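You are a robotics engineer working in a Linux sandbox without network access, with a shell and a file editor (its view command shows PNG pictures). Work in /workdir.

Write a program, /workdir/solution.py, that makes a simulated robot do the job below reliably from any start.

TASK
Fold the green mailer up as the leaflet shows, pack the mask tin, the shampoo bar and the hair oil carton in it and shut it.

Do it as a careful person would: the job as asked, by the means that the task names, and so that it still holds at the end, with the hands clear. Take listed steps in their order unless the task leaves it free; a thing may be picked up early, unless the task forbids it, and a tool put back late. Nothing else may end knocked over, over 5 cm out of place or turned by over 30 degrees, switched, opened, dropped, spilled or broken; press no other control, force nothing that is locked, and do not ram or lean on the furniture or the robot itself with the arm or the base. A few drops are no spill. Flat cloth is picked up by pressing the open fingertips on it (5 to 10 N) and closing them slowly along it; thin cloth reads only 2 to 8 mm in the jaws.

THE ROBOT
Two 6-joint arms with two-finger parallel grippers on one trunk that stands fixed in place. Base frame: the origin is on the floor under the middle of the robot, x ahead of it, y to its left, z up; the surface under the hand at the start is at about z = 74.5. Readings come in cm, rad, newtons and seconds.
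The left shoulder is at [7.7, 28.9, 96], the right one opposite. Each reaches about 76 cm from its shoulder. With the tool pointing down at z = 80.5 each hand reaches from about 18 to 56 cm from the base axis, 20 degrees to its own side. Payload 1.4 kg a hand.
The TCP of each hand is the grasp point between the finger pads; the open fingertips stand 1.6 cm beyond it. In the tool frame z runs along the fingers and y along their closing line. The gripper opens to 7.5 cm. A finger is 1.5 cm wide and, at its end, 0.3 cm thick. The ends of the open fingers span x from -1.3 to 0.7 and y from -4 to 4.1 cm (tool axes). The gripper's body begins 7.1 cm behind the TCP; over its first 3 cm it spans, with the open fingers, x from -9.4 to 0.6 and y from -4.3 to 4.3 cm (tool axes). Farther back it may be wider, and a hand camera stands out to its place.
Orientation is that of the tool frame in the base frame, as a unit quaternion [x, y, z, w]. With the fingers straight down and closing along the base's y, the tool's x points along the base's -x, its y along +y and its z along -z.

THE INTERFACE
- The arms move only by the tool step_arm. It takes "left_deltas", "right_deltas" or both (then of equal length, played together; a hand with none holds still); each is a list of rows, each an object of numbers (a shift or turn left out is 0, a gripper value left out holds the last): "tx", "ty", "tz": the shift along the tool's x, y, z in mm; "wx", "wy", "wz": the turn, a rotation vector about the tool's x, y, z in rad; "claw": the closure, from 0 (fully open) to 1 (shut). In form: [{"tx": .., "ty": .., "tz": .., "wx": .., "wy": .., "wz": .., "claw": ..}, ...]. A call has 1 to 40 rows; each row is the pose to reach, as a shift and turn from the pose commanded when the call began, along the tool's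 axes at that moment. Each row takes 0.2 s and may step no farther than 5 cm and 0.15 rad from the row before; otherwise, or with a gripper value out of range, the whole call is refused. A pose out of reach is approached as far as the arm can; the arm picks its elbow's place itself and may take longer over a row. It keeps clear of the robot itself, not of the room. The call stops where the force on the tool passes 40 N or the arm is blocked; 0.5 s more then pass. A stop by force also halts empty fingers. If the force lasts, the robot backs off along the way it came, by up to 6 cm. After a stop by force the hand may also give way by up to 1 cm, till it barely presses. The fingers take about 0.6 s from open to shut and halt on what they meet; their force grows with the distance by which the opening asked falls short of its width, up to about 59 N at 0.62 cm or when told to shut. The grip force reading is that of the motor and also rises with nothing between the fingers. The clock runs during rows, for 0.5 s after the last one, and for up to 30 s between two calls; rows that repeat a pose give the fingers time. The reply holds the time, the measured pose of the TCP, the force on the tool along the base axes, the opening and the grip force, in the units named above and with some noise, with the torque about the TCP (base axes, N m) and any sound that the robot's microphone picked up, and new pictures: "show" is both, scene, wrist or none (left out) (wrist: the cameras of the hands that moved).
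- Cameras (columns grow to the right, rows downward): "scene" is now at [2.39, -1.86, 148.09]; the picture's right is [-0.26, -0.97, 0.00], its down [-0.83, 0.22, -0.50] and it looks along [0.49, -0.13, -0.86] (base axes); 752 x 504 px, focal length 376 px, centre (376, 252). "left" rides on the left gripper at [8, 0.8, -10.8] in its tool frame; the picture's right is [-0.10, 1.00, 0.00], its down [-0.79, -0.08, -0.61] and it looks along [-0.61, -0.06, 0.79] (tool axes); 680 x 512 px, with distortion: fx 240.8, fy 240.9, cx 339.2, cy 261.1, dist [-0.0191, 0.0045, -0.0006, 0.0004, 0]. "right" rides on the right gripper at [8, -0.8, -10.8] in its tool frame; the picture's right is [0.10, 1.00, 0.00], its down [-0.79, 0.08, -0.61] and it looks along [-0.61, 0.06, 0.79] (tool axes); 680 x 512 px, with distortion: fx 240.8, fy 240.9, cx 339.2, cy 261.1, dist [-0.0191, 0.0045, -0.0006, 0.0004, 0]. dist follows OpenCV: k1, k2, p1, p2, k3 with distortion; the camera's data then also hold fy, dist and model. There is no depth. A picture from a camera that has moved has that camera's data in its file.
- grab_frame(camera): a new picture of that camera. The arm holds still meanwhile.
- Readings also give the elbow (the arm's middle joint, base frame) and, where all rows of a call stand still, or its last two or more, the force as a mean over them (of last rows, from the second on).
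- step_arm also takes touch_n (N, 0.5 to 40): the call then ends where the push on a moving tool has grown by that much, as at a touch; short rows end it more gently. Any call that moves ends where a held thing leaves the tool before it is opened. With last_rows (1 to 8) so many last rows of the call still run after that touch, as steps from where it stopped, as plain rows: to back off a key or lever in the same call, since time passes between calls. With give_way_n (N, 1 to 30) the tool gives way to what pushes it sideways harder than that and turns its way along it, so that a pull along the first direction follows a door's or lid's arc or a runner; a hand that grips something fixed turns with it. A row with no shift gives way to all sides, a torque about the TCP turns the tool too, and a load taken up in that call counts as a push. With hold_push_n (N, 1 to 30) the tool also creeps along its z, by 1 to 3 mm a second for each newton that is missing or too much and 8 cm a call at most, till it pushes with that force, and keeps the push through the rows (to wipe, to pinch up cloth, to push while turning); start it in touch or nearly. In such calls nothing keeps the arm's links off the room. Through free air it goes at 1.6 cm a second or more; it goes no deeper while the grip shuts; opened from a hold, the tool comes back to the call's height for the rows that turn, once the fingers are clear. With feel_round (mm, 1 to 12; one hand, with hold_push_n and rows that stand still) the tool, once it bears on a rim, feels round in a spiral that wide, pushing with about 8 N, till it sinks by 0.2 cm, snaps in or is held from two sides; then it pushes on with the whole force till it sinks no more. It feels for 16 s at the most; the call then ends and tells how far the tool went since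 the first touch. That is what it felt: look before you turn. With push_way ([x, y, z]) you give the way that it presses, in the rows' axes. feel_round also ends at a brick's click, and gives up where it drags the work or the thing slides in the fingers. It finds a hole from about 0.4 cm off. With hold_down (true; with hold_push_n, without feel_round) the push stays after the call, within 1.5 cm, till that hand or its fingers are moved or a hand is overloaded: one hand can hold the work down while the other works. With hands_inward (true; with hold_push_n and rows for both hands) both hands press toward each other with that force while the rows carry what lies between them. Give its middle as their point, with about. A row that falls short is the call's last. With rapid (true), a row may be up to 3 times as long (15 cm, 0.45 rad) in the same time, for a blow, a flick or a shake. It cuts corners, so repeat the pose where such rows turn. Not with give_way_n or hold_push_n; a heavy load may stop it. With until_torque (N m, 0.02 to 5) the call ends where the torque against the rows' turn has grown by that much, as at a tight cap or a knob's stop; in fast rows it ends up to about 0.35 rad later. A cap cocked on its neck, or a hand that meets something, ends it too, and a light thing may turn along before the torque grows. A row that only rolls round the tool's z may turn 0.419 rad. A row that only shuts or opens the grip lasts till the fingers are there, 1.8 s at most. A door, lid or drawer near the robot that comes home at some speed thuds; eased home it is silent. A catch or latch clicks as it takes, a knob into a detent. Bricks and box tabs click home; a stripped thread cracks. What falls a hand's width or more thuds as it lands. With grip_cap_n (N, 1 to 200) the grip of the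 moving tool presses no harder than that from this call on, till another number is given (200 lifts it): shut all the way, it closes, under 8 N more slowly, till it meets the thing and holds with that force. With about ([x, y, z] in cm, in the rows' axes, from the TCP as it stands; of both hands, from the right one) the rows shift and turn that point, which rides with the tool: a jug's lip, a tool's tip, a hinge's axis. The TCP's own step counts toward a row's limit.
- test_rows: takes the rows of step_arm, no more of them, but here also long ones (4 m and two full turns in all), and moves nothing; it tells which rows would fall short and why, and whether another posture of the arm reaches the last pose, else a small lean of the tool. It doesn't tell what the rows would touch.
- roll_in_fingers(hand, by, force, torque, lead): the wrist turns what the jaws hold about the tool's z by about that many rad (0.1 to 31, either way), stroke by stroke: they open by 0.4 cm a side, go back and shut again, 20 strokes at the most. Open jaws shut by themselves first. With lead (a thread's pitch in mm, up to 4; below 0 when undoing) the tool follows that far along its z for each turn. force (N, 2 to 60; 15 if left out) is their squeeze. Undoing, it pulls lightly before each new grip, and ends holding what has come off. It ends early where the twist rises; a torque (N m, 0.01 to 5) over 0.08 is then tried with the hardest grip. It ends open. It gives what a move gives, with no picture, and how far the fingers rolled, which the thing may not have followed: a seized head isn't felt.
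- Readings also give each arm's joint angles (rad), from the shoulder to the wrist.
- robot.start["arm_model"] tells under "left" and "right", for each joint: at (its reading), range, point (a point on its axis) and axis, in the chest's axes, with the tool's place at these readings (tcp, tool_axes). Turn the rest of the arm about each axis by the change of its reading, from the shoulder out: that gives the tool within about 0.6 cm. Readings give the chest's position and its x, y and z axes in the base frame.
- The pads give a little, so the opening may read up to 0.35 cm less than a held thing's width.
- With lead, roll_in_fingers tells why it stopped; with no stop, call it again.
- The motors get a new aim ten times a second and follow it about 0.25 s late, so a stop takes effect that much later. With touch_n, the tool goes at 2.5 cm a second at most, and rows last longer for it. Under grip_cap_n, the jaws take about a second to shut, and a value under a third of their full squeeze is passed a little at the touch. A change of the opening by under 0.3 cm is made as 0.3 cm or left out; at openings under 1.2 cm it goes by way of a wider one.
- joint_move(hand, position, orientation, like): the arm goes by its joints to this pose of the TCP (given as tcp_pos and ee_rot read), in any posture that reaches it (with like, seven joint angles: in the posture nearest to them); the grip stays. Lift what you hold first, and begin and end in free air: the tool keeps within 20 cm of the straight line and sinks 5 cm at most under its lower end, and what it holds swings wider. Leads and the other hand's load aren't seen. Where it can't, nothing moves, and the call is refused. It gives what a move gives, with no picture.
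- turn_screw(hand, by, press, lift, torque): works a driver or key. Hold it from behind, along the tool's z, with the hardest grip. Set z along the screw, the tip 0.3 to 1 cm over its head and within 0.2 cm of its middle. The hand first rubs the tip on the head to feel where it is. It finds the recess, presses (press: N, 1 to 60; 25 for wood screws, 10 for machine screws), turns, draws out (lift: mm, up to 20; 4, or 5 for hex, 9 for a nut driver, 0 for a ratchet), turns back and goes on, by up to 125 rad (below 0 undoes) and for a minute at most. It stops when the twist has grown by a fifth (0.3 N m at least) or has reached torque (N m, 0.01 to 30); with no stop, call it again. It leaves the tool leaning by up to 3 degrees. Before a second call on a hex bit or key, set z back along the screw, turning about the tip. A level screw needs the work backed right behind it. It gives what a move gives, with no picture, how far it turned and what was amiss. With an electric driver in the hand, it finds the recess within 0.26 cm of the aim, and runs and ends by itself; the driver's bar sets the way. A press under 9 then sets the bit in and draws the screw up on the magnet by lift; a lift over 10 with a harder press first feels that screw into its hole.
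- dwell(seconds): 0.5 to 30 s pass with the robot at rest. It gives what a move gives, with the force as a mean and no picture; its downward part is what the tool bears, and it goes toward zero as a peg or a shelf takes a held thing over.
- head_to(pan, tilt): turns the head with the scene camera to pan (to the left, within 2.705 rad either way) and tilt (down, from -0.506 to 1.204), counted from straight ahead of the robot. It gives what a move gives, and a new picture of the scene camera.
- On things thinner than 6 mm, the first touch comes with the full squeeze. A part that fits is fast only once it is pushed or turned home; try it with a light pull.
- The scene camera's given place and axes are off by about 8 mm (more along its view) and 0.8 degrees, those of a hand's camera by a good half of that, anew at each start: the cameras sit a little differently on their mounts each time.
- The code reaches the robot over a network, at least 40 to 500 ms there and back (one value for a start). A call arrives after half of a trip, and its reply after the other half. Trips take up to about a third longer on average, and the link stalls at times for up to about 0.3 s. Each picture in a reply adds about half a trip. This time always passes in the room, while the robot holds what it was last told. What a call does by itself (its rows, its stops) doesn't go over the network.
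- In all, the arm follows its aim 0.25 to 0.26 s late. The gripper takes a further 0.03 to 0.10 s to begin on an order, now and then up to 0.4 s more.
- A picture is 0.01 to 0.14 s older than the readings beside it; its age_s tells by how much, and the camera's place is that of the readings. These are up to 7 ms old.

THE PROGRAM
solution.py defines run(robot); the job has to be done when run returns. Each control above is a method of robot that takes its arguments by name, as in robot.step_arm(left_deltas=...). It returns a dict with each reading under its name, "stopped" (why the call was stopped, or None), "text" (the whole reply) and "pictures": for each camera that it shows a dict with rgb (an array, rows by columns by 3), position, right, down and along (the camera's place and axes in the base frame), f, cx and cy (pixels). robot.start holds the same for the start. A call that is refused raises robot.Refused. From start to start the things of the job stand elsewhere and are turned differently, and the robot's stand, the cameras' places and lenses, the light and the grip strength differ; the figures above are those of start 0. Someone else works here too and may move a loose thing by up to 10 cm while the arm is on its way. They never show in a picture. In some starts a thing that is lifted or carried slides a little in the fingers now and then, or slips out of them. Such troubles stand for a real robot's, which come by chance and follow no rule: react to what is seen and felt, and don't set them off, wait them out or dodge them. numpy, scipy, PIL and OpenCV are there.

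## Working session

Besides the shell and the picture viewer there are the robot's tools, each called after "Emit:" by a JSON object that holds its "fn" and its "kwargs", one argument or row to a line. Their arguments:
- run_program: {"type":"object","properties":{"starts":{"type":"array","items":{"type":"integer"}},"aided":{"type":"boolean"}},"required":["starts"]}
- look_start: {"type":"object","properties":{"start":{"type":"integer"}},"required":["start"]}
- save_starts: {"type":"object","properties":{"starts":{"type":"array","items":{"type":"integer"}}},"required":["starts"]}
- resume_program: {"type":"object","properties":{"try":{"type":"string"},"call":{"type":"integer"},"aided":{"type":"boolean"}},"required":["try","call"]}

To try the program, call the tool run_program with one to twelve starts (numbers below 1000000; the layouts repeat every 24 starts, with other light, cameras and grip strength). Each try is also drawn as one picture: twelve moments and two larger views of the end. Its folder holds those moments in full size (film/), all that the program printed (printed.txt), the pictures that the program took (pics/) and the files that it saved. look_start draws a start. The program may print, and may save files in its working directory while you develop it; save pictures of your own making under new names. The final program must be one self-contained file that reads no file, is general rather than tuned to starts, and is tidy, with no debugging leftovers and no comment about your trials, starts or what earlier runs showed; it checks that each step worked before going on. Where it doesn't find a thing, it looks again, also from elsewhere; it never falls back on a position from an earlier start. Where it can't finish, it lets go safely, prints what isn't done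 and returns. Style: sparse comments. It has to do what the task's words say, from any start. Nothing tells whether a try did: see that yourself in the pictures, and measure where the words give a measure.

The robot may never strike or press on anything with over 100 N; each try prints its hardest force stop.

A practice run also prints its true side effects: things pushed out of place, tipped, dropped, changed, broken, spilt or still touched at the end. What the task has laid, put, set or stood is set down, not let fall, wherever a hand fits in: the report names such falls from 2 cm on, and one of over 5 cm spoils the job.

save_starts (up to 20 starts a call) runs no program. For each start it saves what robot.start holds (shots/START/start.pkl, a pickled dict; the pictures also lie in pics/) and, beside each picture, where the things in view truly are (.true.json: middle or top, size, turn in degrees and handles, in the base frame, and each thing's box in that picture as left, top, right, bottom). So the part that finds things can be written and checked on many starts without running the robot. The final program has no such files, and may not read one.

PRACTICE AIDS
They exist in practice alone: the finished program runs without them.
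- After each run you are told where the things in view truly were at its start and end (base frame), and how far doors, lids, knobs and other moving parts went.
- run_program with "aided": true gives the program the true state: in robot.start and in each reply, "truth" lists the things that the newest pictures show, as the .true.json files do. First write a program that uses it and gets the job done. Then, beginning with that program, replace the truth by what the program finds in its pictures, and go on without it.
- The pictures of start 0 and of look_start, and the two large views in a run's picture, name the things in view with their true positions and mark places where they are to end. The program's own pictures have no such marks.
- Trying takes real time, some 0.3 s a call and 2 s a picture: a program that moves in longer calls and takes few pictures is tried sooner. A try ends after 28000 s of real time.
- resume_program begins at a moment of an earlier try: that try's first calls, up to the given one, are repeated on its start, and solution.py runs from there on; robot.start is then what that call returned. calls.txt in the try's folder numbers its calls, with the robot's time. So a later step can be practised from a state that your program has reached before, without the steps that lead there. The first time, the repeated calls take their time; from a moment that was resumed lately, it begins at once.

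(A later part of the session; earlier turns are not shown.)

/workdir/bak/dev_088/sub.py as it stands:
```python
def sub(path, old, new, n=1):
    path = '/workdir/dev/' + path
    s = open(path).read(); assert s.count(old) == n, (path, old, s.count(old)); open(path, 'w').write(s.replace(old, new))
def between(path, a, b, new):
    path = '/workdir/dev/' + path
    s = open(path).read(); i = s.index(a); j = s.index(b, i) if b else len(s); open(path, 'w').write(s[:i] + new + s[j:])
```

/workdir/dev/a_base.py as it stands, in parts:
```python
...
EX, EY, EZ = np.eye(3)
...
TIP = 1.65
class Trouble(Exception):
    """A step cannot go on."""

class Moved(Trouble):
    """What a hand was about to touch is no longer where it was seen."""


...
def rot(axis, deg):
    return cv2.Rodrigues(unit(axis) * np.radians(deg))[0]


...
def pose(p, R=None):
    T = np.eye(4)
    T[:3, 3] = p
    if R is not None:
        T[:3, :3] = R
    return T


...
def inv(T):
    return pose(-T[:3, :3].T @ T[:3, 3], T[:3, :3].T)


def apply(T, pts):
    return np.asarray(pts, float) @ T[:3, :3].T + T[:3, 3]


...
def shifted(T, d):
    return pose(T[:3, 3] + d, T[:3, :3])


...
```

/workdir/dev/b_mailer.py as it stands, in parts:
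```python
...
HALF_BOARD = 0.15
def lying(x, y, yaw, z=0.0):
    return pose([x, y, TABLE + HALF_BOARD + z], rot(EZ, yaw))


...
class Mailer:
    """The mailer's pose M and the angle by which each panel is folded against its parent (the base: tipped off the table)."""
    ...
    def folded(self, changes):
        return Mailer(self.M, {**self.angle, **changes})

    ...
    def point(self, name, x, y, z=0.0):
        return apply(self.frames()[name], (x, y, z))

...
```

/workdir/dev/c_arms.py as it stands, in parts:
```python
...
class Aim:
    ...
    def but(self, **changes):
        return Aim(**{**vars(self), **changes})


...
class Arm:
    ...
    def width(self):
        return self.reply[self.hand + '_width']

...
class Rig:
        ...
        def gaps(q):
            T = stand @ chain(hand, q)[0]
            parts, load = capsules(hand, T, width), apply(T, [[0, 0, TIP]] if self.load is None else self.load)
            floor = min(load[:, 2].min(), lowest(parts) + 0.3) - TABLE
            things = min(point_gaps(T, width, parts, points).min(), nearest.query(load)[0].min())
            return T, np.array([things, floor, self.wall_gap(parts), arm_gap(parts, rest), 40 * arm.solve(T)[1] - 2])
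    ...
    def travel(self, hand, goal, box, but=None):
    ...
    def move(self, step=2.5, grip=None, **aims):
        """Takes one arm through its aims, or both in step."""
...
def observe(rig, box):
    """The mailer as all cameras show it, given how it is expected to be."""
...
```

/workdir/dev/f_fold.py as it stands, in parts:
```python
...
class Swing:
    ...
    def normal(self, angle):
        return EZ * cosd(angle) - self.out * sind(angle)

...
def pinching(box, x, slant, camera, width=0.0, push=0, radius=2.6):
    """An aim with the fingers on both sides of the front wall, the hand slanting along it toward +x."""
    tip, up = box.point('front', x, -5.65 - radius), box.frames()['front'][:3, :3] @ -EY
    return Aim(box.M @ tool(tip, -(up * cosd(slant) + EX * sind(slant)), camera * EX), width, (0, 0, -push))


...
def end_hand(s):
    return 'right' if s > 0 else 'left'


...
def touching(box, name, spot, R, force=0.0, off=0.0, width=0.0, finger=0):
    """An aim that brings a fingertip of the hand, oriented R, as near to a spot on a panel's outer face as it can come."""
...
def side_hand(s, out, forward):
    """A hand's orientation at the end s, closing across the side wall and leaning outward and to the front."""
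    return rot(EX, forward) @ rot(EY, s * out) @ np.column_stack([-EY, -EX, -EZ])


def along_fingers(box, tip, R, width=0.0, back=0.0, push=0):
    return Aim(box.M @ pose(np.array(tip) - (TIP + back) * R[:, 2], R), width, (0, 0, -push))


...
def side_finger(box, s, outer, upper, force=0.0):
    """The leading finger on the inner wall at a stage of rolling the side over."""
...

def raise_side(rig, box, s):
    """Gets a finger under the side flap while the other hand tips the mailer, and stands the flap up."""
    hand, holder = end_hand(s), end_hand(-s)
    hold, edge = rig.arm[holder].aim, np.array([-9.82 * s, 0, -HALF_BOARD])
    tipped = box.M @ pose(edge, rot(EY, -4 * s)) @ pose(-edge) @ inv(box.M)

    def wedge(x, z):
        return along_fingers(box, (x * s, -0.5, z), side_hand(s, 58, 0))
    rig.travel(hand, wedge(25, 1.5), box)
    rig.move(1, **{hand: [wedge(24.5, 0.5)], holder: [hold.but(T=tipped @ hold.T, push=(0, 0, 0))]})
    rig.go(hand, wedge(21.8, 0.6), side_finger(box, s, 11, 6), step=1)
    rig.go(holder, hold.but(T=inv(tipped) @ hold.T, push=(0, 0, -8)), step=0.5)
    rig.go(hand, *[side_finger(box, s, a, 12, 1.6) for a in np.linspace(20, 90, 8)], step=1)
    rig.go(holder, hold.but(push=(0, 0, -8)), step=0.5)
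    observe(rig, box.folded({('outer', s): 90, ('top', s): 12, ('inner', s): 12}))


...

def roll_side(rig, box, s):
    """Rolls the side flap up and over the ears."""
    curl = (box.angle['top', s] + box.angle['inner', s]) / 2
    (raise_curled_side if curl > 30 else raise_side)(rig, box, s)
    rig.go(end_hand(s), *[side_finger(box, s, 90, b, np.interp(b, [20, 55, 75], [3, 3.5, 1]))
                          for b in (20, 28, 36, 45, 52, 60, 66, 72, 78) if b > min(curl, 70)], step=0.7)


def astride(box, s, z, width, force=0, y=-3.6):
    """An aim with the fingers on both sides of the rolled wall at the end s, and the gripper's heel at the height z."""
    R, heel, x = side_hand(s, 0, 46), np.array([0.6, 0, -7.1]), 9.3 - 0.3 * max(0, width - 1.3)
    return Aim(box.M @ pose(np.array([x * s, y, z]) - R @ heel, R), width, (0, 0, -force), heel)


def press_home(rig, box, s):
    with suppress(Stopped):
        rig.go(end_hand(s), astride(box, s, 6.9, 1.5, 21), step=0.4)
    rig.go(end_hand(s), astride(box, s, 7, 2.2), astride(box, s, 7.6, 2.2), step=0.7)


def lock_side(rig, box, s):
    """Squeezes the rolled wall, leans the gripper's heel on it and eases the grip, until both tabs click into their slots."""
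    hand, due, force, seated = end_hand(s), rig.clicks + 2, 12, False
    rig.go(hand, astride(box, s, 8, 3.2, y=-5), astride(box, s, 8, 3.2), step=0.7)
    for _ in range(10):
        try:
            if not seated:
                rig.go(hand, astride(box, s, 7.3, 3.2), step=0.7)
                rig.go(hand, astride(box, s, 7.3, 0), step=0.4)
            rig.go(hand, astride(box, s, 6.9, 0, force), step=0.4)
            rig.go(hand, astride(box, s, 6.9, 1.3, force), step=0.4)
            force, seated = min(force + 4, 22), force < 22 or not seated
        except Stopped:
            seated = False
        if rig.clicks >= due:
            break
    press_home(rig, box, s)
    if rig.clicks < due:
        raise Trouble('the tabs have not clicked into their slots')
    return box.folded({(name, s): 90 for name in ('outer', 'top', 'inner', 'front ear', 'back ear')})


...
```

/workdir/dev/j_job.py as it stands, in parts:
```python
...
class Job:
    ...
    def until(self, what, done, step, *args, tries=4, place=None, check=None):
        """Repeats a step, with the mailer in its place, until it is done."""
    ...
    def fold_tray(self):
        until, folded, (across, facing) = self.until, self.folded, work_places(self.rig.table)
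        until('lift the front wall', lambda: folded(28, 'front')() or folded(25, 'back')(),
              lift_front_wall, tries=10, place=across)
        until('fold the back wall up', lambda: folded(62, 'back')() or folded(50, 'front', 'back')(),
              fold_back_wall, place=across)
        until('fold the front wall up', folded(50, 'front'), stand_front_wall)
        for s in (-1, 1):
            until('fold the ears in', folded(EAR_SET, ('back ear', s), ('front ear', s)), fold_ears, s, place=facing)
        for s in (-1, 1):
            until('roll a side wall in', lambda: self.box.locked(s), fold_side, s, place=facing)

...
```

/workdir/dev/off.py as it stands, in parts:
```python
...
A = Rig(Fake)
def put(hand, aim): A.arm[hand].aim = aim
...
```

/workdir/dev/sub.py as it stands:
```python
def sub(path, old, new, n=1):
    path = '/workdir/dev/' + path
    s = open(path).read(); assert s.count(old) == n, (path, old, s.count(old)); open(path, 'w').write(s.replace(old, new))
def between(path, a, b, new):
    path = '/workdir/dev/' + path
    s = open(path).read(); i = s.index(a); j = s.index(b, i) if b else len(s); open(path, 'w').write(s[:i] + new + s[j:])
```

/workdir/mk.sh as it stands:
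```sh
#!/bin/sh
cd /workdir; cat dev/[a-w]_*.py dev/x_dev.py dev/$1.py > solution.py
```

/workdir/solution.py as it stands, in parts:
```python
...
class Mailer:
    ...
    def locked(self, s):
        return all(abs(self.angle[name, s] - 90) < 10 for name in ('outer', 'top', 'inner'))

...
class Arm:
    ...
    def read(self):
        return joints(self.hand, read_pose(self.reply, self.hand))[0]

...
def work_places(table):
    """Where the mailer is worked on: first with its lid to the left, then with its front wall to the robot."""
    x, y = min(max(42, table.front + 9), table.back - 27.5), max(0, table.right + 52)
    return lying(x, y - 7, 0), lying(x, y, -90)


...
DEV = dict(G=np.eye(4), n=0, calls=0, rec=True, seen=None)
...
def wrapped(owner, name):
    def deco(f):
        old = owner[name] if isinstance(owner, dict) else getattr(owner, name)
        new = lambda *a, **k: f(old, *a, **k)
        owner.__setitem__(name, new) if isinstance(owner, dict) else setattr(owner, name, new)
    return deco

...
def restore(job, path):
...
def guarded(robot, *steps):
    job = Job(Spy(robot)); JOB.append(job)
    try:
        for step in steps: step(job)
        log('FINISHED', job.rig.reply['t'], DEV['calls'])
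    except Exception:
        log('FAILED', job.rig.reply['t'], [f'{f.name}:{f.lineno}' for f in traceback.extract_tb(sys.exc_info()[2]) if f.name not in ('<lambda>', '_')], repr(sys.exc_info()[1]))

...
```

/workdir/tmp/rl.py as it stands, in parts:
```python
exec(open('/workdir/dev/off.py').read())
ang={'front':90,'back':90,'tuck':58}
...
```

```bash
cd /workdir && python3 - <<'E'
exec(open('dev/sub.py').read())
sub('a_base.py', '''class Moved(Trouble):''', '''class Stopped(Trouble):
    """A move has ended before its last row."""


class Moved(Trouble):''')
sub('f_fold.py', "min(force + 4, 22), force < 22 or not seated", "min(force + 4, 22), True")
sub('f_fold.py', "for _ in range(10):\n        try:", "for _ in range(9):\n        try:")
sub('j_job.py', "fold_side, s, place=facing)", "fold_side, s, tries=6, place=facing)")
E
cat > dev/e2.py <<'E'

@wrapped(globals(), 'lock_side')
def _(old, rig, box, s):
    hand = end_hand(s)
    if not DEV.get('failed'):
        DEV['failed'] = True
        rig.go(hand, astride(box, s, 8, 3.2, y=-5), astride(box, s, 8, 3.2), astride(box, s, 7.3, 3.2), step=0.7)
        rig.go(hand, astride(box, s, 7.3, 0), step=0.4)
        rig.go(hand, astride(box, s, 8, 4.5), step=0.7)
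        raise Trouble('injected')
    DEV['hard'] = s > 0
    return old(rig, box, s)

@wrapped(globals(), 'astride')
def _(old, box, s, z, width, force=0, y=-3.6):
    if DEV.get('hard') and force:
        DEV['hard'], force = False, 42
    return old(box, s, z, width, force, y)

def run(robot):
    def go(job):
        restore(job, '089_start74/cp_311')
        DEV['watch'] = True
        for s in (-1, 1):
            job.until('roll a side wall in', lambda: job.box.locked(s), fold_side, s, tries=2 - (s > 0), place=work_places(job.rig.table)[1])
    guarded(robot, go)
E
./mk.sh e2; python3 -c "import ast;ast.parse(open('solution.py').read())"
```

```text
(no output)
```

Emit:
{"fn": "resume_program", "kwargs": {
  "try": "089_start74",
  "call": 311,
  "aided": true
}}

```text
start 74: the program ran to its end; ended at 1138 s after 136 calls; force stops 1, the hardest at 40 N; side effects: none; picture: runs/091_start74/film.png
truly, at the start (base frame, cm): green mailer middle [40.9, 1.0, 74.6], turned -97.0 degrees; mask tin middle [43.0, -30.6, 75.7], turned 51.0 degrees; green mailer inside top [41.3, 0.9, 74.8], turned -97.0 degrees; shampoo bar middle [54.7, 24.4, 75.5], turned -137.0 degrees; hair oil carton middle [68.3, 25.6, 75.6], turned 74.0 degrees; green mailer left front ear middle [33.7, 13.9, 74.6], turned to -0.0 degrees (shut 90.0, open 0.0); green mailer left wall top middle [42.8, 17.4, 74.6], turned to 0.0 degrees (shut 90.0, open 0.0); green mailer left inner wall middle [43.2, 20.8, 74.6], turned to 0.0 degrees (shut 90.0, open 0.0); green mailer left outer wall middle [42.4, 13.9, 74.6], turned to -0.0 degrees (shut 90.0, open 0.0); green mailer right front ear middle [30.9, -9.9, 74.6], turned to -0.0 degrees (shut 90.0, open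 0.0); green mailer front wall middle [32.2, 2.0, 74.6], turned to 0.0 degrees (shut 90.0, open 0.0); green mailer left back ear middle [50.9, 11.9, 74.6], turned to 0.0 degrees (shut 90.0, open 0.0); green mailer right outer wall middle [39.4, -11.9, 74.6], turned to -0.0 degrees (shut 90.0, open 0.0); green mailer right wall top middle [39.0, -15.4, 74.6], turned to 0.0 degrees (shut 90.0, open 0.0); green mailer right inner wall middle [38.6, -18.8, 74.6], turned to 0.0 degrees (shut 90.0, open 0.0); green mailer back wall middle [49.6, 0.0, 74.6], turned to -0.0 degrees (shut 90.0, open 0.0)
truly, at the end (base frame, cm): green mailer middle [41.5, -0.4, 74.6], turned -95.0 degrees; mask tin middle [47.6, -41.6, 75.7], turned 34.0 degrees; green mailer inside top [41.9, -0.5, 74.8], turned -95.0 degrees; shampoo bar middle [56.8, 35.6, 75.5], turned -85.0 degrees; hair oil carton middle [68.3, 25.6, 75.6], turned 74.0 degrees; green mailer right lid wing middle [46.4, -11.9, 86.5], turned to 0.2 degrees (shut 90.0, open 0.0); green mailer right wall top middle [40.7, -9.9, 81.0], turned to 90.4 degrees (shut 90.0, open 0.0); green mailer left lid wing middle [48.1, 10.1, 86.5], turned to -0.1 degrees (shut 90.0, open 0.0); green mailer right outer wall middle [40.7, -10.3, 77.8], turned to 89.6 degrees (shut 90.0, open 0.0); green mailer right inner wall middle [40.8, -9.5, 77.8], turned to 88.9 degrees (shut 90.0, open 0.0); green mailer tuck flap middle [47.3, -0.9, 94.7], turned to 0.1 degrees (shut 90.0, open 0.0); green mailer left wall top middle [42.3, 9.1, 80.9], turned to 91.5 degrees (shut 90.0, open 0.0); green mailer left outer wall middle [42.3, 9.4, 77.8], turned to 89.6 degrees (shut 90.0, open 0.0); green mailer left inner wall middle [42.2, 8.7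, 77.8], turned to 87.8 degrees (shut 90.0, open 0.0); green mailer lid middle [47.3, -0.9, 86.4], turned to -0.0 degrees (shut 90.0, open 0.0); green mailer front wall middle [35.8, 0.0, 77.8], turned to 89.4 degrees (shut 90.0, open 0.0)
truly, parts that move: green mailer left front ear turns from 90 (shut) to 0 (open) degrees: -0 at the start, -0 to 94.3 on the way, 89.5 at the end; green mailer left wall top turns from 90 (shut) to 0 (open) degrees: 0 at the start, -0.1 to 98.2 on the way, 91.5 at the end; green mailer left inner wall turns from 90 (shut) to 0 (open) degrees: 0 at the start, 0 to 104.4 on the way, 87.8 at the end; green mailer left outer wall turns from 90 (shut) to 0 (open) degrees: -0 at the start, -0 to 90.4 on the way, 89.6 at the end; green mailer right front ear turns from 90 (shut) to 0 (open) degrees: -0 at the start, -0 to 92.9 on the way, 89.5 at the end; green mailer front wall turns from 90 (shut) to 0 (open) degrees: 0 at the start, 0 to 89.4 on the way, 89.4 at the end; green mailer left back ear turns from 90 (shut) to 0 (open) degrees: 0 at the start, 0 to 90.1 on the way, 89.5 at the end; green mailer right outer wall turns from 90 (shut) to 0 (open) degrees: -0 at the start, -0.1 to 90.4 on the way, 89.6 at the end
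Trying to roll a side wall in: injected.
```

```bash
cd /workdir; cut -c1-150 runs/091_start74/log.txt | tr -s ' '
```

```text
== roll a side wall in 803.2 cp 311
 obs25 q0.94 [42.3 -0.2] -87 FW=60 BW=88 RFE=93 RBE=86 LFE=94 LBE=87
 obs26 q0.93 [42.2 -0.4] -88 FW=87 RFE=93/89
 obs27 q0.94 [42.1 -0.6] -88 RFE=90 RBE=90 LBE=81/90 LOW=90 LWT=12 LIW=12
TROUBLE injected ['fold_side:1633']
 obs28 q0.90 [42.7 -0.5] -91 FW=83 BW=83 RBE=86 LFE=82/90 LBE=79/90 LOW=100/90 LWT=0/79 LIW=65/100
 obs29 q0.94 [42.8 -0.6] -91 LFE=82/90 LOW=95/90 LWT=0/79 LIW=122/100
== roll a side wall in 949.0 cp 364
 obs30 q0.90 [42.7 -0.7] -91 FW=88 LFE=80/90 LBE=76 LOW=90 LWT=0/80 LIW=90/100
 lock -1 cp 374 976.1
 peek 375 16 w 3.23 g 0 F [ 0. -0. -0.] [ 0. -0. -1.] [89.6, 79.6, 99.7, 88.7, 83.1] 
 peek 377 2 w 3.23 g 0 F [ 0. 0. -0.] [-1. 0. 1.] [89.6, 79.6, 99.6, 88.7, 83.1] 
EXTRA 984.5 heard click, click
 peek 379 4 w 0.84 g 57 F [ 0. -1. -0.] [ 2. -0. -1.] [90.0, 80.3, 100.1, 88.9, 85.3] click, click
 peek 381 16 w 0.84 g 56 F [ 2. -1. -14.] [-0. 2. 15.] [90.0, 80.2, 100.2, 88.9, 86.2] 
 peek 383 2 w 1.29 g 0 F [ 1. -0. -13.] [-2. 2. 12.] [90.3, 86.8, 92.5, 88.9, 87.6] 
 peek 385 12 w 1.29 g 0 F [ 1. -0. -22.] [ 0. 2. 21.] [89.9, 90.7, 89.2, 88.9, 87.8] 
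 peek 387 17 w 2.2 g 0 F [0. 0. 1.] [ 1. -1. -4.] [89.6, 91.1, 88.3, 89.0, 87.8] 
 obs31 q0.97 [42.6 -0.7] -92 BW=88 LFE=90 LBE=90 LWT=90
== roll a side wall in 1018.1 cp 397
 obs32 q0.93 [42.6 -0.8] -92
 obs33 q0.90 [42.7 -0.8] -91 RFE=83/90 ROW=90 RWT=13 RIW=14/11
 lock 1 cp 415 1066.5
 peek 416 7 w 3.12 g 1 F [ 1. -0. -1.] [-3. -0. 2.] [89.0, 98.1, 57.2, None, 88.0] 
 peek 418 1 w 3.12 g 1 F [ 3. 0. -3.] [-3. -0. 2.] [89.0, 98.1, 58.4, None, 88.0] 
 peek 420 4 w 0.87 g 57 F [ 2. 1. -3.] [ 2. 2. -3.] [90.0, 76.3, 104.1, None, 87.5] 
 peek 422 40 w 0.87 g 56 F [ 3. 2. -39.] [-5. -1. 30.] [90.3, 76.8, 103.6, None, 87.6] 
STOP 1086.5 call 424 fold_side:1633>lock_side:1593 stopped in row 11 (right hand): the force on the tool passed its limit at 40 N (the readin
 peek 424 11 w 0.84 g 57 F [ 8. 6. -59.] [-2. -1. 6.] [90.2, 77.0, 103.3, None, 87.6] 
EXTRA 1088.5 heard click, click
 peek 426 3 w 3.27 g 0 F [-1. -1. 3.] [-2. -1. 4.] [89.9, 83.3, 96.0, 88.8, 88.7] click, click
 peek 428 4 w 0.87 g 56 F [-1. -1. 3.] [-0. 2. 5.] [89.8, 85.8, 94.7, None, 88.8] 
 peek 430 16 w 0.87 g 56 F [ 2. 1. -13.] [-2. -0. 21.] [89.6, 86.0, 94.5, None, 88.9] 
 peek 432 2 w 1.29 g 0 F [ 1. 0. -12.] [-1. 0. 18.] [90.1, 89.6, 90.0, 89.0, 88.9] 
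 peek 434 12 w 1.6 g 0 F [ 1. 0. -20.] [-1. -1. 25.] [89.6, 90.3, 89.1, None, 89.0] 
 peek 436 17 w 2.2 g 0 F [-1. -2. 5.] [-1. -1. 1.] [89.5, 90.4, 88.9, 89.2, 89.1] 
 obs34 q0.94 [42.8 -1.3] -95 RFE=90 RBE=90 RWT=90 RIW=90
FINISHED 1136.3 447
```

```bash
cd /workdir && cat > dev/e2.py <<'E'

@wrapped(globals(), 'lock_side')
def _(old, rig, box, s):
    if not DEV.get(('failed', s)):
        DEV['failed', s] = True
        raise Trouble('injected')
    return old(rig, box, s)

def run(robot):
    def go(job):
        restore(job, '089_start74/cp_311')
        DEV['watch'] = True
        for s in (-1, 1):
            job.until('roll a side wall in', lambda: job.box.locked(s), fold_side, s, tries=2, place=work_places(job.rig.table)[1])
    guarded(robot, go)
E
./mk.sh e2
```

```text
(no output)
```

Emit:
{"fn": "resume_program", "kwargs": {
  "try": "089_start74",
  "call": 311,
  "aided": true
}}

```text
start 74: the program ran to its end; ended at 1115 s after 134 calls; force stops 2, the hardest at 40 N; side effects: none; picture: runs/092_start74/film.png
truly, at the start (base frame, cm): green mailer middle [40.9, 1.0, 74.6], turned -97.0 degrees; mask tin middle [43.0, -30.6, 75.7], turned 51.0 degrees; green mailer inside top [41.3, 0.9, 74.8], turned -97.0 degrees; shampoo bar middle [54.7, 24.4, 75.5], turned -137.0 degrees; hair oil carton middle [68.3, 25.6, 75.6], turned 74.0 degrees; green mailer left front ear middle [33.7, 13.9, 74.6], turned to -0.0 degrees (shut 90.0, open 0.0); green mailer left wall top middle [42.8, 17.4, 74.6], turned to 0.0 degrees (shut 90.0, open 0.0); green mailer left inner wall middle [43.2, 20.8, 74.6], turned to 0.0 degrees (shut 90.0, open 0.0); green mailer left outer wall middle [42.4, 13.9, 74.6], turned to -0.0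 degrees (shut 90.0, open 0.0); green mailer right front ear middle [30.9, -9.9, 74.6], turned to -0.0 degrees (shut 90.0, open 0.0); green mailer front wall middle [32.2, 2.0, 74.6], turned to 0.0 degrees (shut 90.0, open 0.0); green mailer left back ear middle [50.9, 11.9, 74.6], turned to 0.0 degrees (shut 90.0, open 0.0); green mailer right outer wall middle [39.4, -11.9, 74.6], turned to -0.0 degrees (shut 90.0, open 0.0); green mailer right wall top middle [39.0, -15.4, 74.6], turned to 0.0 degrees (shut 90.0, open 0.0); green mailer right inner wall middle [38.6, -18.8, 74.6], turned to 0.0 degrees (shut 90.0, open 0.0); green mailer back wall middle [49.6, 0.0, 74.6], turned to -0.0 degrees (shut 90.0, open 0.0)
truly, at the end (base frame, cm): green mailer middle [44.7, -1.0, 74.6], turned -89.0 degrees; mask tin middle [47.6, -41.6, 75.7], turned 34.0 degrees; green mailer inside top [45.1, -1.0, 74.8], turned -89.0 degrees; shampoo bar middle [56.8, 35.6, 75.5], turned -85.0 degrees; hair oil carton middle [68.3, 25.6, 75.6], turned 74.0 degrees; green mailer left inner wall middle [44.6, 11.2, 82.4], turned to 26.0 degrees (shut 90.0, open 0.0); green mailer right front ear middle [39.9, -10.6, 78.5], turned to 89.6 degrees (shut 90.0, open 0.0); green mailer left wall top middle [44.5, 13.1, 79.6], turned to 52.6 degrees (shut 90.0, open 0.0); green mailer left front ear middle [39.6, 8.8, 78.5], turned to 79.7 degrees (shut 90.0, open 0.0); green mailer right lid wing middle [54.2, -11.9, 85.9], turned to 0.2 degrees (shut 90.0, open 0.0); green mailer right inner wall middle [45.1, -20.9, 74.7], turned to 0.0 degrees (shut 90.0, open 0.0); green mailer right wall top middle [45.0, -17.5, 74.7], turned to -0.0 degrees (shut 90.0, open 0.0); green mailer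 left outer wall middle [44.6, 11.0, 77.0], turned to 46.9 degrees (shut 90.0, open 0.0); green mailer right outer wall middle [44.9, -14.0, 74.7], turned to 0.0 degrees (shut 90.0, open 0.0); green mailer left lid wing middle [53.9, 10.2, 85.9], turned to -0.2 degrees (shut 90.0, open 0.0); green mailer right back ear middle [49.1, -10.6, 78.3], turned to 86.7 degrees (shut 90.0, open 0.0)
truly, parts that move: green mailer left front ear turns from 90 (shut) to 0 (open) degrees: -0 at the start, -0 to 94.3 on the way, 79.7 at the end; green mailer left wall top turns from 90 (shut) to 0 (open) degrees: 0 at the start, -0.1 to 97.9 on the way, 52.6 at the end; green mailer left inner wall turns from 90 (shut) to 0 (open) degrees: 0 at the start, 0 to 52.3 on the way, 26 at the end; green mailer left outer wall turns from 90 (shut) to 0 (open) degrees: -0 at the start, -0 to 90.4 on the way, 46.9 at the end; green mailer right front ear turns from 90 (shut) to 0 (open) degrees: -0 at the start, -0 to 92.9 on the way, 89.6 at the end; green mailer front wall turns from 90 (shut) to 0 (open) degrees: 0 at the start, 0 to 89.3 on the way, 60.1 at the end; green mailer left back ear turns from 90 (shut) to 0 (open) degrees: 0 at the start, 0 to 98.9 on the way, 85.3 at the end; green mailer right outer wall turns from 90 (shut) to 0 (open) degrees: -0 at the start, -0 to 3.4 on the way, 0 at the end
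Trying to roll a side wall in: injected.
Trying to roll a side wall in: the tabs have not clicked into their slots.
```

```bash
cd /workdir; cut -c1-150 runs/092_start74/log.txt | tr -s ' '
```

```text
== roll a side wall in 803.2 cp 311
 obs25 q0.93 [42.2 -0.1] -88 FW=60 BW=88 RFE=93 RBE=85 LFE=94 LBE=90
 obs26 q0.92 [42. 0.] -87 FW=89 LBE=86
 obs27 q0.94 [42. -0.1] -88 RFE=90 RBE=89 LBE=81/90 LOW=90 LWT=12 LIW=12
TROUBLE injected ['fold_side:1633']
 obs28 q0.90 [39.8 -0. ] -81 FW=60 BW=78 LFE=84 LOW=68 LWT=92/64 LIW=0/30
 obs29 q0.95 [39.8 0. ] -81 LBE=84 LOW=50 LWT=77/53 LIW=-0/26
== bring the mailer to its place 952.5 cp 361
 obs30 q0.94 [41.9 0.1] -90 BW=73 LWT=77/53 LIW=-0/26
== roll a side wall in 977.9 cp 372
 obs31 q0.96 [41.9 -0. ] -90 FW=88
 lock -1 cp 383 1014.4
 peek 384 7 w 4.1 g 54 F [ 15. -6. -17.] [-12. 7. 18.] [56.0, 52.7, 29.7, 87.1, 73.8] 
 peek 386 2 w 4.1 g 54 F [ 19. -7. -22.] [-12. 7. 25.] [55.8, 53.0, 29.6, 87.0, 73.8] 
 peek 388 4 w 4.14 g 56 F [ 19. -6. -21.] [-12. 4. 20.] [54.1, 54.7, 28.7, 87.0, 73.8] 
STOP 1025.7 call 390 fold_side:1633>lock_side:1593 stopped in row 15 (left hand): the force on the tool passed its limit at 40 N (the reading
 peek 390 15 w 4.03 g 49 F [ 20. -8. -42.] [-1. 1. 7.] [55.8, 53.9, 26.2, 86.5, 73.8] 
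 peek 392 5 w 4.1 g 57 F [ 11. -4. -13.] [-11. 9. 28.] [53.3, 63.1, 20.7, 86.2, 73.7] 
 peek 394 4 w 4.1 g 57 F [ 11. -4. -13.] [-8. 5. 21.] [52.1, 63.3, 20.7, 86.0, 73.7] 
 peek 396 15 w 4.18 g 57 F [ 9. -6. -27.] [-9. 6. 33.] [50.3, 64.9, 21.3, 85.7, 73.7] 
 peek 398 2 w 4.18 g 57 F [ 9. -6. -27.] [-8. 6. 32.] [50.0, 64.9, 21.6, 85.5, 73.7] 
STOP 1039.6 call 400 fold_side:1633>lock_side:1593 stopped in row 5 (left hand): the force on the tool passed its limit at 40 N (the readings
 peek 400 5 w 4.03 g 56 F [ 12. -8. -38.] [-0. 3. 4.] [53.1, 57.5, 25.8, 84.5, 73.7] 
 peek 402 4 w 4.03 g 56 F [ 7. -4. -10.] [-7. 11. 21.] [52.9, 59.9, 24.0, 84.0, 73.7] 
 peek 404 4 w 4.03 g 56 F [ 9. -4. -11.] [-5. 4. 21.] [52.3, 60.3, 23.8, 84.1, 73.7] 
 peek 406 20 w 4.07 g 57 F [ 7. -5. -30.] [-4. 6. 32.] [49.8, 62.5, 23.7, 83.7, 73.7] 
 peek 408 2 w 4.1 g 57 F [ 6. -5. -29.] [-4. 6. 30.] [49.5, 62.6, 24.0, 83.6, 73.7] 
 peek 410 6 w 4.1 g 56 F [ 5. -5. -31.] [-4. 6. 34.] [48.4, 63.6, 24.3, 83.4, 73.7] 
 peek 412 2 w 4.1 g 57 F [ 5. -4. -31.] [-4. 6. 33.] [48.1, 63.6, 24.6, 83.2, 73.7] 
 peek 414 3 w 4.14 g 57 F [ 4. -4. -32.] [-4. 3. 34.] [47.6, 64.0, 24.9, 83.0, 73.7] 
 peek 416 2 w 4.14 g 57 F [ 4. -4. -32.] [-4. 6. 32.] [47.4, 64.0, 25.1, 82.9, 73.7] 
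 peek 418 2 w 4.14 g 57 F [ 4. -4. -32.] [-3. 6. 33.] [47.2, 64.0, 25.3, 82.8, 73.7] 
 peek 420 2 w 4.14 g 57 F [ 4. -4. -32.] [-4. 5. 33.] [47.1, 64.0, 25.5, 82.7, 73.7] 
 peek 422 2 w 4.14 g 57 F [ 4. -4. -31.] [-3. 6. 32.] [47.0, 63.7, 25.8, 82.7, 73.7] 
 peek 424 2 w 4.14 g 57 F [ 3. -4. -31.] [-3. 6. 32.] [47.0, 63.5, 26.2, 82.6, 73.7] 
 peek 426 2 w 4.14 g 57 F [ 3. -4. -31.] [-4. 5. 33.] [46.9, 63.2, 26.5, 82.6, 73.7] 
 peek 428 2 w 4.14 g 57 F [ 3. -4. -31.] [-4. 5. 32.] [46.9, 63.0, 26.7, 82.5, 73.7] 
 peek 430 2 w 4.14 g 57 F [ 3. -4. -30.] [-5. 8. 31.] [46.8, 62.8, 27.0, 82.5, 73.7] 
 peek 432 16 w 4.1 g 57 F [ 2. -6. -9.] [0. 5. 5.] [48.2, 57.5, 31.8, 81.9, None] 
TROUBLE the tabs have not clicked into their slots ['fold_side:1633', 'lock_side:1602']
 obs32 q0.96 [46. -2.] -90 FW=60 RBE=86 LFE=88/80 LOW=45 LWT=76/53 LIW=0/26
 obs33 q0.93 [46. -1.8] -90 LFE=81 LWT=77/53 LIW=0/26
FAILED 1112.8 ['guarded:2334', 'go:2380', 'until:2109'] Trouble('it was not possible to roll a side wall in')
```

```bash
cd /workdir && python3 - <<'E'
exec(open('dev/sub.py').read())
between('f_fold.py', 'def raise_side(', 'def astride(', '''def roll_side(rig, box, s):
    """Gets a finger under the side flap while the other hand tips the mailer, and rolls the flap up and over the ears."""
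    hand, holder = end_hand(s), end_hand(-s)
    hold, edge = rig.arm[holder].aim, np.array([-9.82 * s, 0, -HALF_BOARD])
    tipped = box.M @ pose(edge, rot(EY, -4 * s)) @ pose(-edge) @ inv(box.M)

    def wedge(x, z):
        return along_fingers(box, (x * s, -0.5, z), side_hand(s, 58, 0))
    rig.travel(hand, wedge(25, 1.5), box)
    rig.move(1, **{hand: [wedge(24.5, 0.5)], holder: [hold.but(T=tipped @ hold.T, push=(0, 0, 0))]})
    rig.go(hand, wedge(21.8, 0.6), side_finger(box, s, 11, 6), step=1)
    rig.go(holder, hold.but(T=inv(tipped) @ hold.T, push=(0, 0, -8)), step=0.5)
    rig.go(hand, *[side_finger(box, s, a, 12, 1.6) for a in np.linspace(20, 90, 8)], step=1)
    rig.go(holder, hold.but(push=(0, 0, -8)), step=0.5)
    observe(rig, box.folded({('outer', s): 90, ('top', s): 12, ('inner', s): 12}))
    rig.go(hand, *[side_finger(box, s, 90, b, np.interp(b, [20, 55, 75], [3, 3.5, 1]))
                   for b in (20, 28, 36, 45, 52, 60, 66, 72, 78)], step=0.7)


def curl(box, s):
    return (box.angle['top', s] + box.angle['inner', s]) / 2


def roll_curled_side(rig, box, s):
    """Rolls a side flap in that has sprung open again, with one finger behind its outer wall and one on its inner wall."""
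    def fingers(outer, upper, force=0.0):
        stage = box.folded({('outer', s): outer, ('top', s): upper, ('inner', s): upper})
        span = stage.point(('inner', s), 21.3 * s, -0.5, -0.4) - stage.point(('outer', s), 14.2 * s, -0.5, -0.3)
        R = side_hand(s, np.clip(np.degrees(np.arctan2(span[2], -s * span[0])), 0, 70), np.interp(outer, [40, 90], [15, 40]))
        aim = touching(stage, ('inner', s), (21.3 * s, -0.5), R, force, 0, min(abs(span @ R[:, 1]), 7.3), s)
        return aim.but(push=aim.push + box.M[:3, :3] @ stage.normal(('outer', s)) * (outer - start) / 16)
    start, bend = box.angle['outer', s], min(curl(box, s), 70)
    first = fingers(start, bend)
    rig.travel(end_hand(s), first.but(T=shifted(first.T, -4.5 * first.T[:3, 2]), width=7.5), box)
    rig.go(end_hand(s), *[fingers(a, bend) for a in np.linspace(start, 90, 6)],
           *[fingers(90, b, 1) for b in np.linspace(bend, 78, 6)[1:]], step=0.7)


''')
sub('f_fold.py', """    else:
        roll_side(rig, box, s)
""", """    else:
        (roll_curled_side if curl(box, s) > 25 else roll_side)(rig, box, s)
""")
sub('f_fold.py', """                rig.go(hand, astride(box, s, 7.3, 0), step=0.4)
""", """                rig.go(hand, astride(box, s, 7.3, 0), step=0.4)
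                if not 0.55 < rig.arm[hand].width() < 2:
                    raise Trouble('the rolled wall is not between the fingers')
""")
E
cat dev/off.py | head -30
```

```text
# offline stand-in: a rig with nominal arms, no robot
import os, time
exec(open('/workdir/dev/lib.py').read())
os.chdir('/workdir/tmp'); exec(open('/workdir/dev/x_dev.py').read()); log = print
class Fake:
    start = pickle.load(open('/workdir/shots/6/start.pkl', 'rb'))
A = Rig(Fake)
def put(hand, aim): A.arm[hand].aim = aim
for h in HANDS: put(h, Aim(pose([30, 34 * SIDE[h], 95], DOWN), 7.5))
```

```bash
cd /workdir && cat > tmp/cu.py <<'E'
exec(open('/workdir/dev/off.py').read())
class R2:
    arm=A.arm
    def travel(self,hand,aim,box): self.go(hand,aim)
    def go(self,hand,*aims,step=0):
        for a in aims:
            tips=apply(inv(box.M)@a.T,[[0,a.width/2,TIP],[0,-a.width/2,TIP]])
            print('  w%.1f'%a.width, tips[:,[0,2]].round(1).tolist(), (box.M[:3,:3].T@a.push).round(1), gaps(A,hand,a,box,skip=[(n,s) for n in('outer','top','inner')]))
for s,o,t,i in ((-1,50,53,26),(1,52,41,67),(-1,35,41,67)):
    box=Mailer(lying(42,0,-90),{'front':88,'back':78,**{(n,e):88 for n in('front ear','back ear') for e in (1,-1)},('outer',s):o,('top',s):t,('inner',s):i})
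    put(end_hand(-s), pinching(box,-4*s,-40*s,-s)); print(s,o,t,i)
    roll_curled_side(R2(),box,s)
E
python3 tmp/cu.py 2>&1 | cut -c1-170 | awk 'NR<=15 || NR==16|| NR==17 || NR==20 || NR==21 || NR==25|| NR==26 || NR==27 || NR==28 || NR==29|| NR==30'
```

```text
-1 50 53 26
  w7.5 [[-17.9, 4.7], [-15.4, 11.3]] [0. 0. 0.] room 0.29 slab 16.5 low 4.3 arm 16.7 | wing-=5.6 front=6.6 front ear-=6.7
  w5.9 [[-13.4, 4.0], [-11.4, 9.2]] [0. 0. 0.] room 0.31 slab 17.1 low 3.6 arm 13.5 | wing-=2.5 front ear-=2.6 back ear-=3.0
  w5.8 [[-12.3, 4.4], [-10.1, 9.3]] [0.4 0.  0.3] room 0.36 slab 17.1 low 4.0 arm 12.2 | wing-=1.8 back ear-=2.0 front ear-=2.0
  w5.7 [[-11.7, 4.9], [-8.8, 9.3]] [0.9 0.  0.4] room 0.53 slab 16.4 low 4.5 arm 11.0 | back ear-=1.5 front ear-=1.8 wing-=1.8
  w5.7 [[-11.0, 5.2], [-7.5, 9.0]] [1.4 0.  0.4] room 0.71 slab 15.5 low 4.9 arm 9.9 | back ear-=1.0 wing-=1.3 front ear-=1.8
  w5.7 [[-10.4, 5.4], [-6.3, 8.6]] [2.  0.  0.3] room 0.76 slab 14.6 low 5.1 arm 8.9 | back ear-=0.6 wing-=1.3 front ear-=1.8
  w5.8 [[-9.8, 5.4], [-5.1, 8.0]] [2.5 0.  0. ] room 0.70 slab 13.7 low 5.2 arm 7.6 | back ear-=0.1 front ear-=1.6 wing-=1.7
  w5.6 [[-10.0, 5.0], [-4.9, 6.8]] [ 2.4  0.  -1. ] room 0.72 slab 12.4 low 4.8 arm 6.2 | back ear-=0.3 front ear-=0.8 wing-=2.4
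  w5.3 [[-10.2, 4.7], [-5.0, 5.5]] [ 2.2  0.  -0.9] room 0.77 slab 11.4 low 4.4 arm 5.0 | front ear-=0.5 back ear-=0.7 wing-=3.0
  w4.8 [[-10.2, 4.4], [-5.4, 4.4]] [ 1.9  0.  -0.8] room 0.89 slab 10.7 low 4.2 arm 4.3 | front ear-=0.5 back ear-=1.3 front=2.3
  w4.1 [[-10.2, 3.3], [-6.1, 3.3]] [ 1.7  0.  -0.6] room 0.87 slab 10.7 low 3.1 arm 4.8 | front ear-=0.5 back ear-=1.2 front=1.7
  w3.2 [[-10.2, 2.5], [-7.1, 2.5]] [ 1.6  0.  -0.4] room 0.85 slab 10.7 low 2.3 arm 5.3 | front ear-=0.5 back ear-=1.0 front=1.1
1 52 41 67
  w7.5 [[12.4, 10.9], [16.9, 5.4]] [0. 0. 0.] room 0.63 slab 14.6 low 5.1 arm 13.6 | wing+=3.9 front ear+=4.3 front=4.9
  w5.2 [[9.5, 7.5], [12.7, 3.6]] [0. 0. 0.] room 0.67 slab 15.6 low 3.4 arm 12.2 | wing+=1.2 front ear+=1.3 back ear+=2.1
  w5.2 [[8.5, 7.4], [12.2, 4.1]] [-0.4  0.   0.2] room 0.84 slab 14.8 low 3.8 arm 11.3 | front ear+=1.7 wing+=1.7 back ear+=1.8
  w5.3 [[5.8, 6.3], [10.7, 4.7]] [-1.9  0.   0.3] room 0.77 slab 12.3 low 4.5 arm 6.7 | back ear+=0.8 front ear+=0.9 wing+=2.2
  w5.3 [[5.0, 5.7], [10.1, 4.7]] [-2.4  0.   0. ] room 0.76 slab 11.5 low 4.5 arm 5.1 | front ear+=0.5 back ear+=0.7 wing+=3.0
  w3.8 [[6.4, 3.0], [10.2, 3.0]] [-1.5  0.  -0.6] room 0.86 slab 10.7 low 2.8 arm 5.0 | front ear+=0.5 back ear+=1.0 front=1.4
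  w3.2 [[7.1, 2.5], [10.2, 2.5]] [-1.5  0.  -0.4] room 0.85 slab 10.7 low 2.3 arm 5.3 | front ear+=0.5 back ear+=1.0 front=1.1
-1 35 41 67
  w7.5 [[-18.2, 3.0], [-15.5, 9.8]] [0. 0. 0.] room 0.31 slab 16.4 low 2.6 arm 17.0 | wing-=5.1 front=6.4 front ear-=6.5
  w5.2 [[-13.6, 2.5], [-11.7, 7.2]] [0. 0. 0.] room 0.32 slab 16.8 low 2.1 arm 14.3 | wing-=2.0 front ear-=2.2 back ear-=2.6
  w5.2 [[-13.0, 3.2], [-10.3, 7.5]] [0.5 0.  0.5] room 0.53 slab 16.1 low 2.9 arm 12.9 | wing-=1.3 front ear-=1.4 back ear-=1.8
```

```bash
cd /workdir && ./mk.sh e2
```

```text
(no output)
```

Emit:
{"fn": "resume_program", "kwargs": {
  "try": "089_start74",
  "call": 311,
  "aided": true
}}

```text
start 74: the program ran to its end; ended at 1208 s after 177 calls; force stops 0; side effects: none; picture: runs/093_start74/film.png
truly, at the start (base frame, cm): green mailer middle [40.9, 1.0, 74.6], turned -97.0 degrees; mask tin middle [43.0, -30.6, 75.7], turned 51.0 degrees; green mailer inside top [41.3, 0.9, 74.8], turned -97.0 degrees; shampoo bar middle [54.7, 24.4, 75.5], turned -137.0 degrees; hair oil carton middle [68.3, 25.6, 75.6], turned 74.0 degrees; green mailer left front ear middle [33.7, 13.9, 74.6], turned to -0.0 degrees (shut 90.0, open 0.0); green mailer left wall top middle [42.8, 17.4, 74.6], turned to 0.0 degrees (shut 90.0, open 0.0); green mailer left inner wall middle [43.2, 20.8, 74.6], turned to 0.0 degrees (shut 90.0, open 0.0); green mailer left outer wall middle [42.4, 13.9, 74.6], turned to -0.0 degrees (shut 90.0, open 0.0); green mailer right front ear middle [30.9, -9.9, 74.6], turned to -0.0 degrees (shut 90.0, open 0.0); green mailer front wall middle [32.2, 2.0, 74.6], turned to 0.0 degrees (shut 90.0, open 0.0); green mailer left back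 ear middle [50.9, 11.9, 74.6], turned to 0.0 degrees (shut 90.0, open 0.0); green mailer right outer wall middle [39.4, -11.9, 74.6], turned to -0.0 degrees (shut 90.0, open 0.0); green mailer right wall top middle [39.0, -15.4, 74.6], turned to 0.0 degrees (shut 90.0, open 0.0); green mailer right inner wall middle [38.6, -18.8, 74.6], turned to 0.0 degrees (shut 90.0, open 0.0); green mailer back wall middle [49.6, 0.0, 74.6], turned to -0.0 degrees (shut 90.0, open 0.0)
truly, at the end (base frame, cm): green mailer middle [41.1, 0.9, 74.6], turned -90.0 degrees; mask tin middle [47.6, -41.6, 75.7], turned 34.0 degrees; green mailer inside top [41.5, 0.9, 74.8], turned -90.0 degrees; shampoo bar middle [56.8, 35.6, 75.5], turned -85.0 degrees; hair oil carton middle [68.3, 25.6, 75.6], turned 74.0 degrees; green mailer right lid wing middle [46.9, -10.1, 86.5], turned to 0.2 degrees (shut 90.0, open 0.0); green mailer left lid wing middle [46.7, 12.0, 86.5], turned to -0.0 degrees (shut 90.0, open 0.0); green mailer right wall top middle [41.1, -8.6, 80.9], turned to 90.5 degrees (shut 90.0, open 0.0); green mailer left wall top middle [41.0, 10.4, 80.9], turned to 90.7 degrees (shut 90.0, open 0.0); green mailer right outer wall middle [41.1, -9.0, 77.8], turned to 89.6 degrees (shut 90.0, open 0.0); green mailer left outer wall middle [41.0, 10.7, 77.8], turned to 89.6 degrees (shut 90.0, open 0.0); green mailer right inner wall middle [41.1, -8.2, 77.8], turned to 88.8 degrees (shut 90.0, open 0.0); green mailer left inner wall middle [41.0, 10.0, 77.8], turned to 88.6 degrees (shut 90.0, open 0.0); green mailer tuck flap middle [46.9, 0.9, 94.7], turned to 0.1 degrees (shut 90.0, open 0.0); green mailer lid middle [46.8, 0.9, 86.4], turned to 0.0 degrees (shut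 90.0, open 0.0); green mailer front wall middle [35.4, 0.8, 77.8], turned to 89.4 degrees (shut 90.0, open 0.0)
truly, parts that move: green mailer left front ear turns from 90 (shut) to 0 (open) degrees: -0 at the start, -0 to 94.7 on the way, 89.5 at the end; green mailer left wall top turns from 90 (shut) to 0 (open) degrees: 0 at the start, -0.1 to 98 on the way, 90.7 at the end; green mailer left inner wall turns from 90 (shut) to 0 (open) degrees: 0 at the start, 0 to 121.6 on the way, 88.6 at the end; green mailer left outer wall turns from 90 (shut) to 0 (open) degrees: -0 at the start, -0 to 90.5 on the way, 89.6 at the end; green mailer right front ear turns from 90 (shut) to 0 (open) degrees: -0 at the start, -0 to 92.9 on the way, 89.5 at the end; green mailer front wall turns from 90 (shut) to 0 (open) degrees: 0 at the start, 0 to 89.4 on the way, 89.4 at the end; green mailer left back ear turns from 90 (shut) to 0 (open) degrees: 0 at the start, 0 to 97.3 on the way, 89.5 at the end; green mailer right outer wall turns from 90 (shut) to 0 (open) degrees: -0 at the start, -0.1 to 90.4 on the way, 89.6 at the end
Trying to roll a side wall in: injected.
Trying to roll a side wall in: injected.
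```

```bash
cd /workdir; cut -c1-130 runs/093_start74/log.txt | tr -s ' '
```

```text
== roll a side wall in 803.2 cp 311
 obs25 q0.94 [42.2 -0.1] -88 FW=60 BW=88 RFE=93 RBE=86 LFE=94 LBE=87
 obs26 q0.90 [42.1 -0.1] -88 FW=88 RFE=89
 obs27 q0.96 [42. -0.5] -89 RBE=92 LBE=81/90 LOW=90 LWT=11 LIW=10
TROUBLE injected ['fold_side:1638']
 obs28 q0.89 [41.3 -0.4] -86 FW=60 BW=78 RBE=86 LFE=84 LOW=67 LWT=90/64 LIW=0/30
 obs29 q0.91 [41.4 -0.4] -86 LOW=54/49 LWT=95/51 LIW=0/25
== roll a side wall in 921.9 cp 361
 obs30 q0.96 [41.3 -0.4] -86 FW=87 LBE=85 LOW=48 LWT=75
STOP 960.0 call 372 fold_side:1637>roll_curled_side:1571 stopped in row 4 (left hand): the held thing left the tool; the commanded
STOP 961.1 call 373 fold_side:1637>roll_curled_side:1571 stopped in row 1 (left hand): the held thing left the tool; the commanded
 lock -1 cp 374 963.7
 peek 375 7 w 3.04 g 3 F [ 3. -1. -4.] [-4. 1. 4.] [89.9, 55.0, 99.3, 88.2, 78.3] 
 peek 377 2 w 3.04 g 2 F [ 3. -1. -4.] [-2. 1. 4.] [89.4, 55.8, 100.7, 88.2, 78.7] 
 peek 379 4 w 0.84 g 55 F [ 2. -1. -3.] [ 1. -2. 2.] [90.4, 57.8, 121.6, 88.3, 79.8] 
 peek 381 15 w 0.84 g 55 F [ 3. -2. -18.] [-2. 1. 18.] [90.4, 58.6, 120.9, 88.3, 81.0] 
 peek 383 2 w 1.33 g 4 F [ 2. -1. -16.] [-3. 3. 16.] [90.3, 63.7, 116.1, 88.3, 81.6] 
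 peek 385 5 w 0.84 g 40 F [ 2. -1. -19.] [-3. 1. 19.] [90.3, 68.3, 111.7, 88.3, 82.3] 
 peek 387 2 w 1.25 g 1 F [ 1. -0. -18.] [-2. -0. 18.] [89.7, 69.7, 106.7, 88.3, 82.4] 
 peek 389 5 w 0.87 g 33 F [ 3. -1. -24.] [-2. 2. 21.] [90.3, 70.2, 109.9, 88.3, 82.6] 
 peek 391 2 w 1.37 g 0 F [ 2. -0. -23.] [-2. 1. 22.] [89.8, 70.1, 108.4, 88.3, 82.6] 
 peek 393 3 w 0.84 g 52 F [ 2. -1. -25.] [-3. 0. 24.] [90.3, 70.2, 109.9, 88.3, 82.6] 
 peek 395 2 w 1.29 g 1 F [ 2. -0. -25.] [-3. 1. 26.] [89.8, 70.1, 108.4, 88.2, 82.5] 
 peek 397 2 w 0.84 g 48 F [ 2. -1. -25.] [-4. -0. 23.] [90.3, 72.3, 107.9, 88.0, 82.7] 
EXTRA 994.8 heard click, click
 peek 399 2 w 1.25 g 0 F [ 1. -0. -23.] [ 0. -0. 22.] [89.6, 85.2, 95.2, 88.2, 83.5] click, click
 peek 401 2 w 1.56 g 0 F [ 1. 0. -22.] [-1. 0. 22.] [89.6, 90.4, 90.1, 88.2, 87.6] 
 peek 403 15 w 2.17 g 0 F [ 0. 0. -0.] [ 0. 1. -4.] [89.5, 89.6, 89.7, 88.3, 87.7] 
 obs31 q0.97 [41.4 -0.6] -86 BW=88 LFE=90 LBE=90 LOW=90 LWT=90 LIW=90
== roll a side wall in 1022.3 cp 413
 obs32 q0.95 [41.4 -0.7] -86
 obs33 q0.93 [41.6 -0.7] -85 ROW=90 RWT=12 RIW=15/12
TROUBLE injected ['fold_side:1638']
 obs34 q0.86 [39.3 -0.6] -92 ROW=64 RWT=93/68 RIW=1/30
 obs35 q0.90 [39.3 -0.6] -92 ROW=56/51 RWT=94/56 RIW=1/27
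== bring the mailer to its place 1100.4 cp 443
 obs36 q0.92 [41.5 -0.1] -90 ROW=56/51 RWT=90/56 RIW=1/27
== roll a side wall in 1123.3 cp 454
 obs37 q0.87 [41.6 -0.1] -90 RFE=92/89 RBE=81/87 ROW=53 RWT=82
 lock 1 cp 464 1155.5
 peek 465 7 w 3.04 g 0 F [ 1. -0. -1.] [-4. -0. 2.] [89.8, 98.7, 56.7, None, 88.1] 
 peek 467 1 w 3.04 g 1 F [ 2. 0. -2.] [-3. -0. 2.] [89.8, 98.7, 58.3, None, 88.1] 
 peek 469 4 w 0.87 g 41 F [ 2. 1. -3.] [1. 1. 0.] [89.8, 74.7, 105.6, None, 87.7] 
 peek 471 16 w 0.87 g 40 F [ 3. 2. -19.] [-3. 0. 14.] [90.0, 74.9, 105.4, None, 87.8] 
EXTRA 1168.8 heard click, click
 peek 473 2 w 1.25 g 0 F [ 1. 1. -15.] [-2. -1. 15.] [89.6, 87.9, 92.2, None, 88.5] click, click
 peek 475 12 w 1.56 g 0 F [ 1. 1. -22.] [ 0. 1. 21.] [89.5, 90.5, 88.8, None, 88.7] 
 peek 477 17 w 2.17 g 0 F [-0. -0. 1.] [ 1. 0. -1.] [89.6, 90.5, 88.8, None, 88.8] 
 obs38 q0.95 [42.4 0. ] -90 RBE=90 ROW=90 RWT=90 RIW=90
FINISHED 1206.5 488
```

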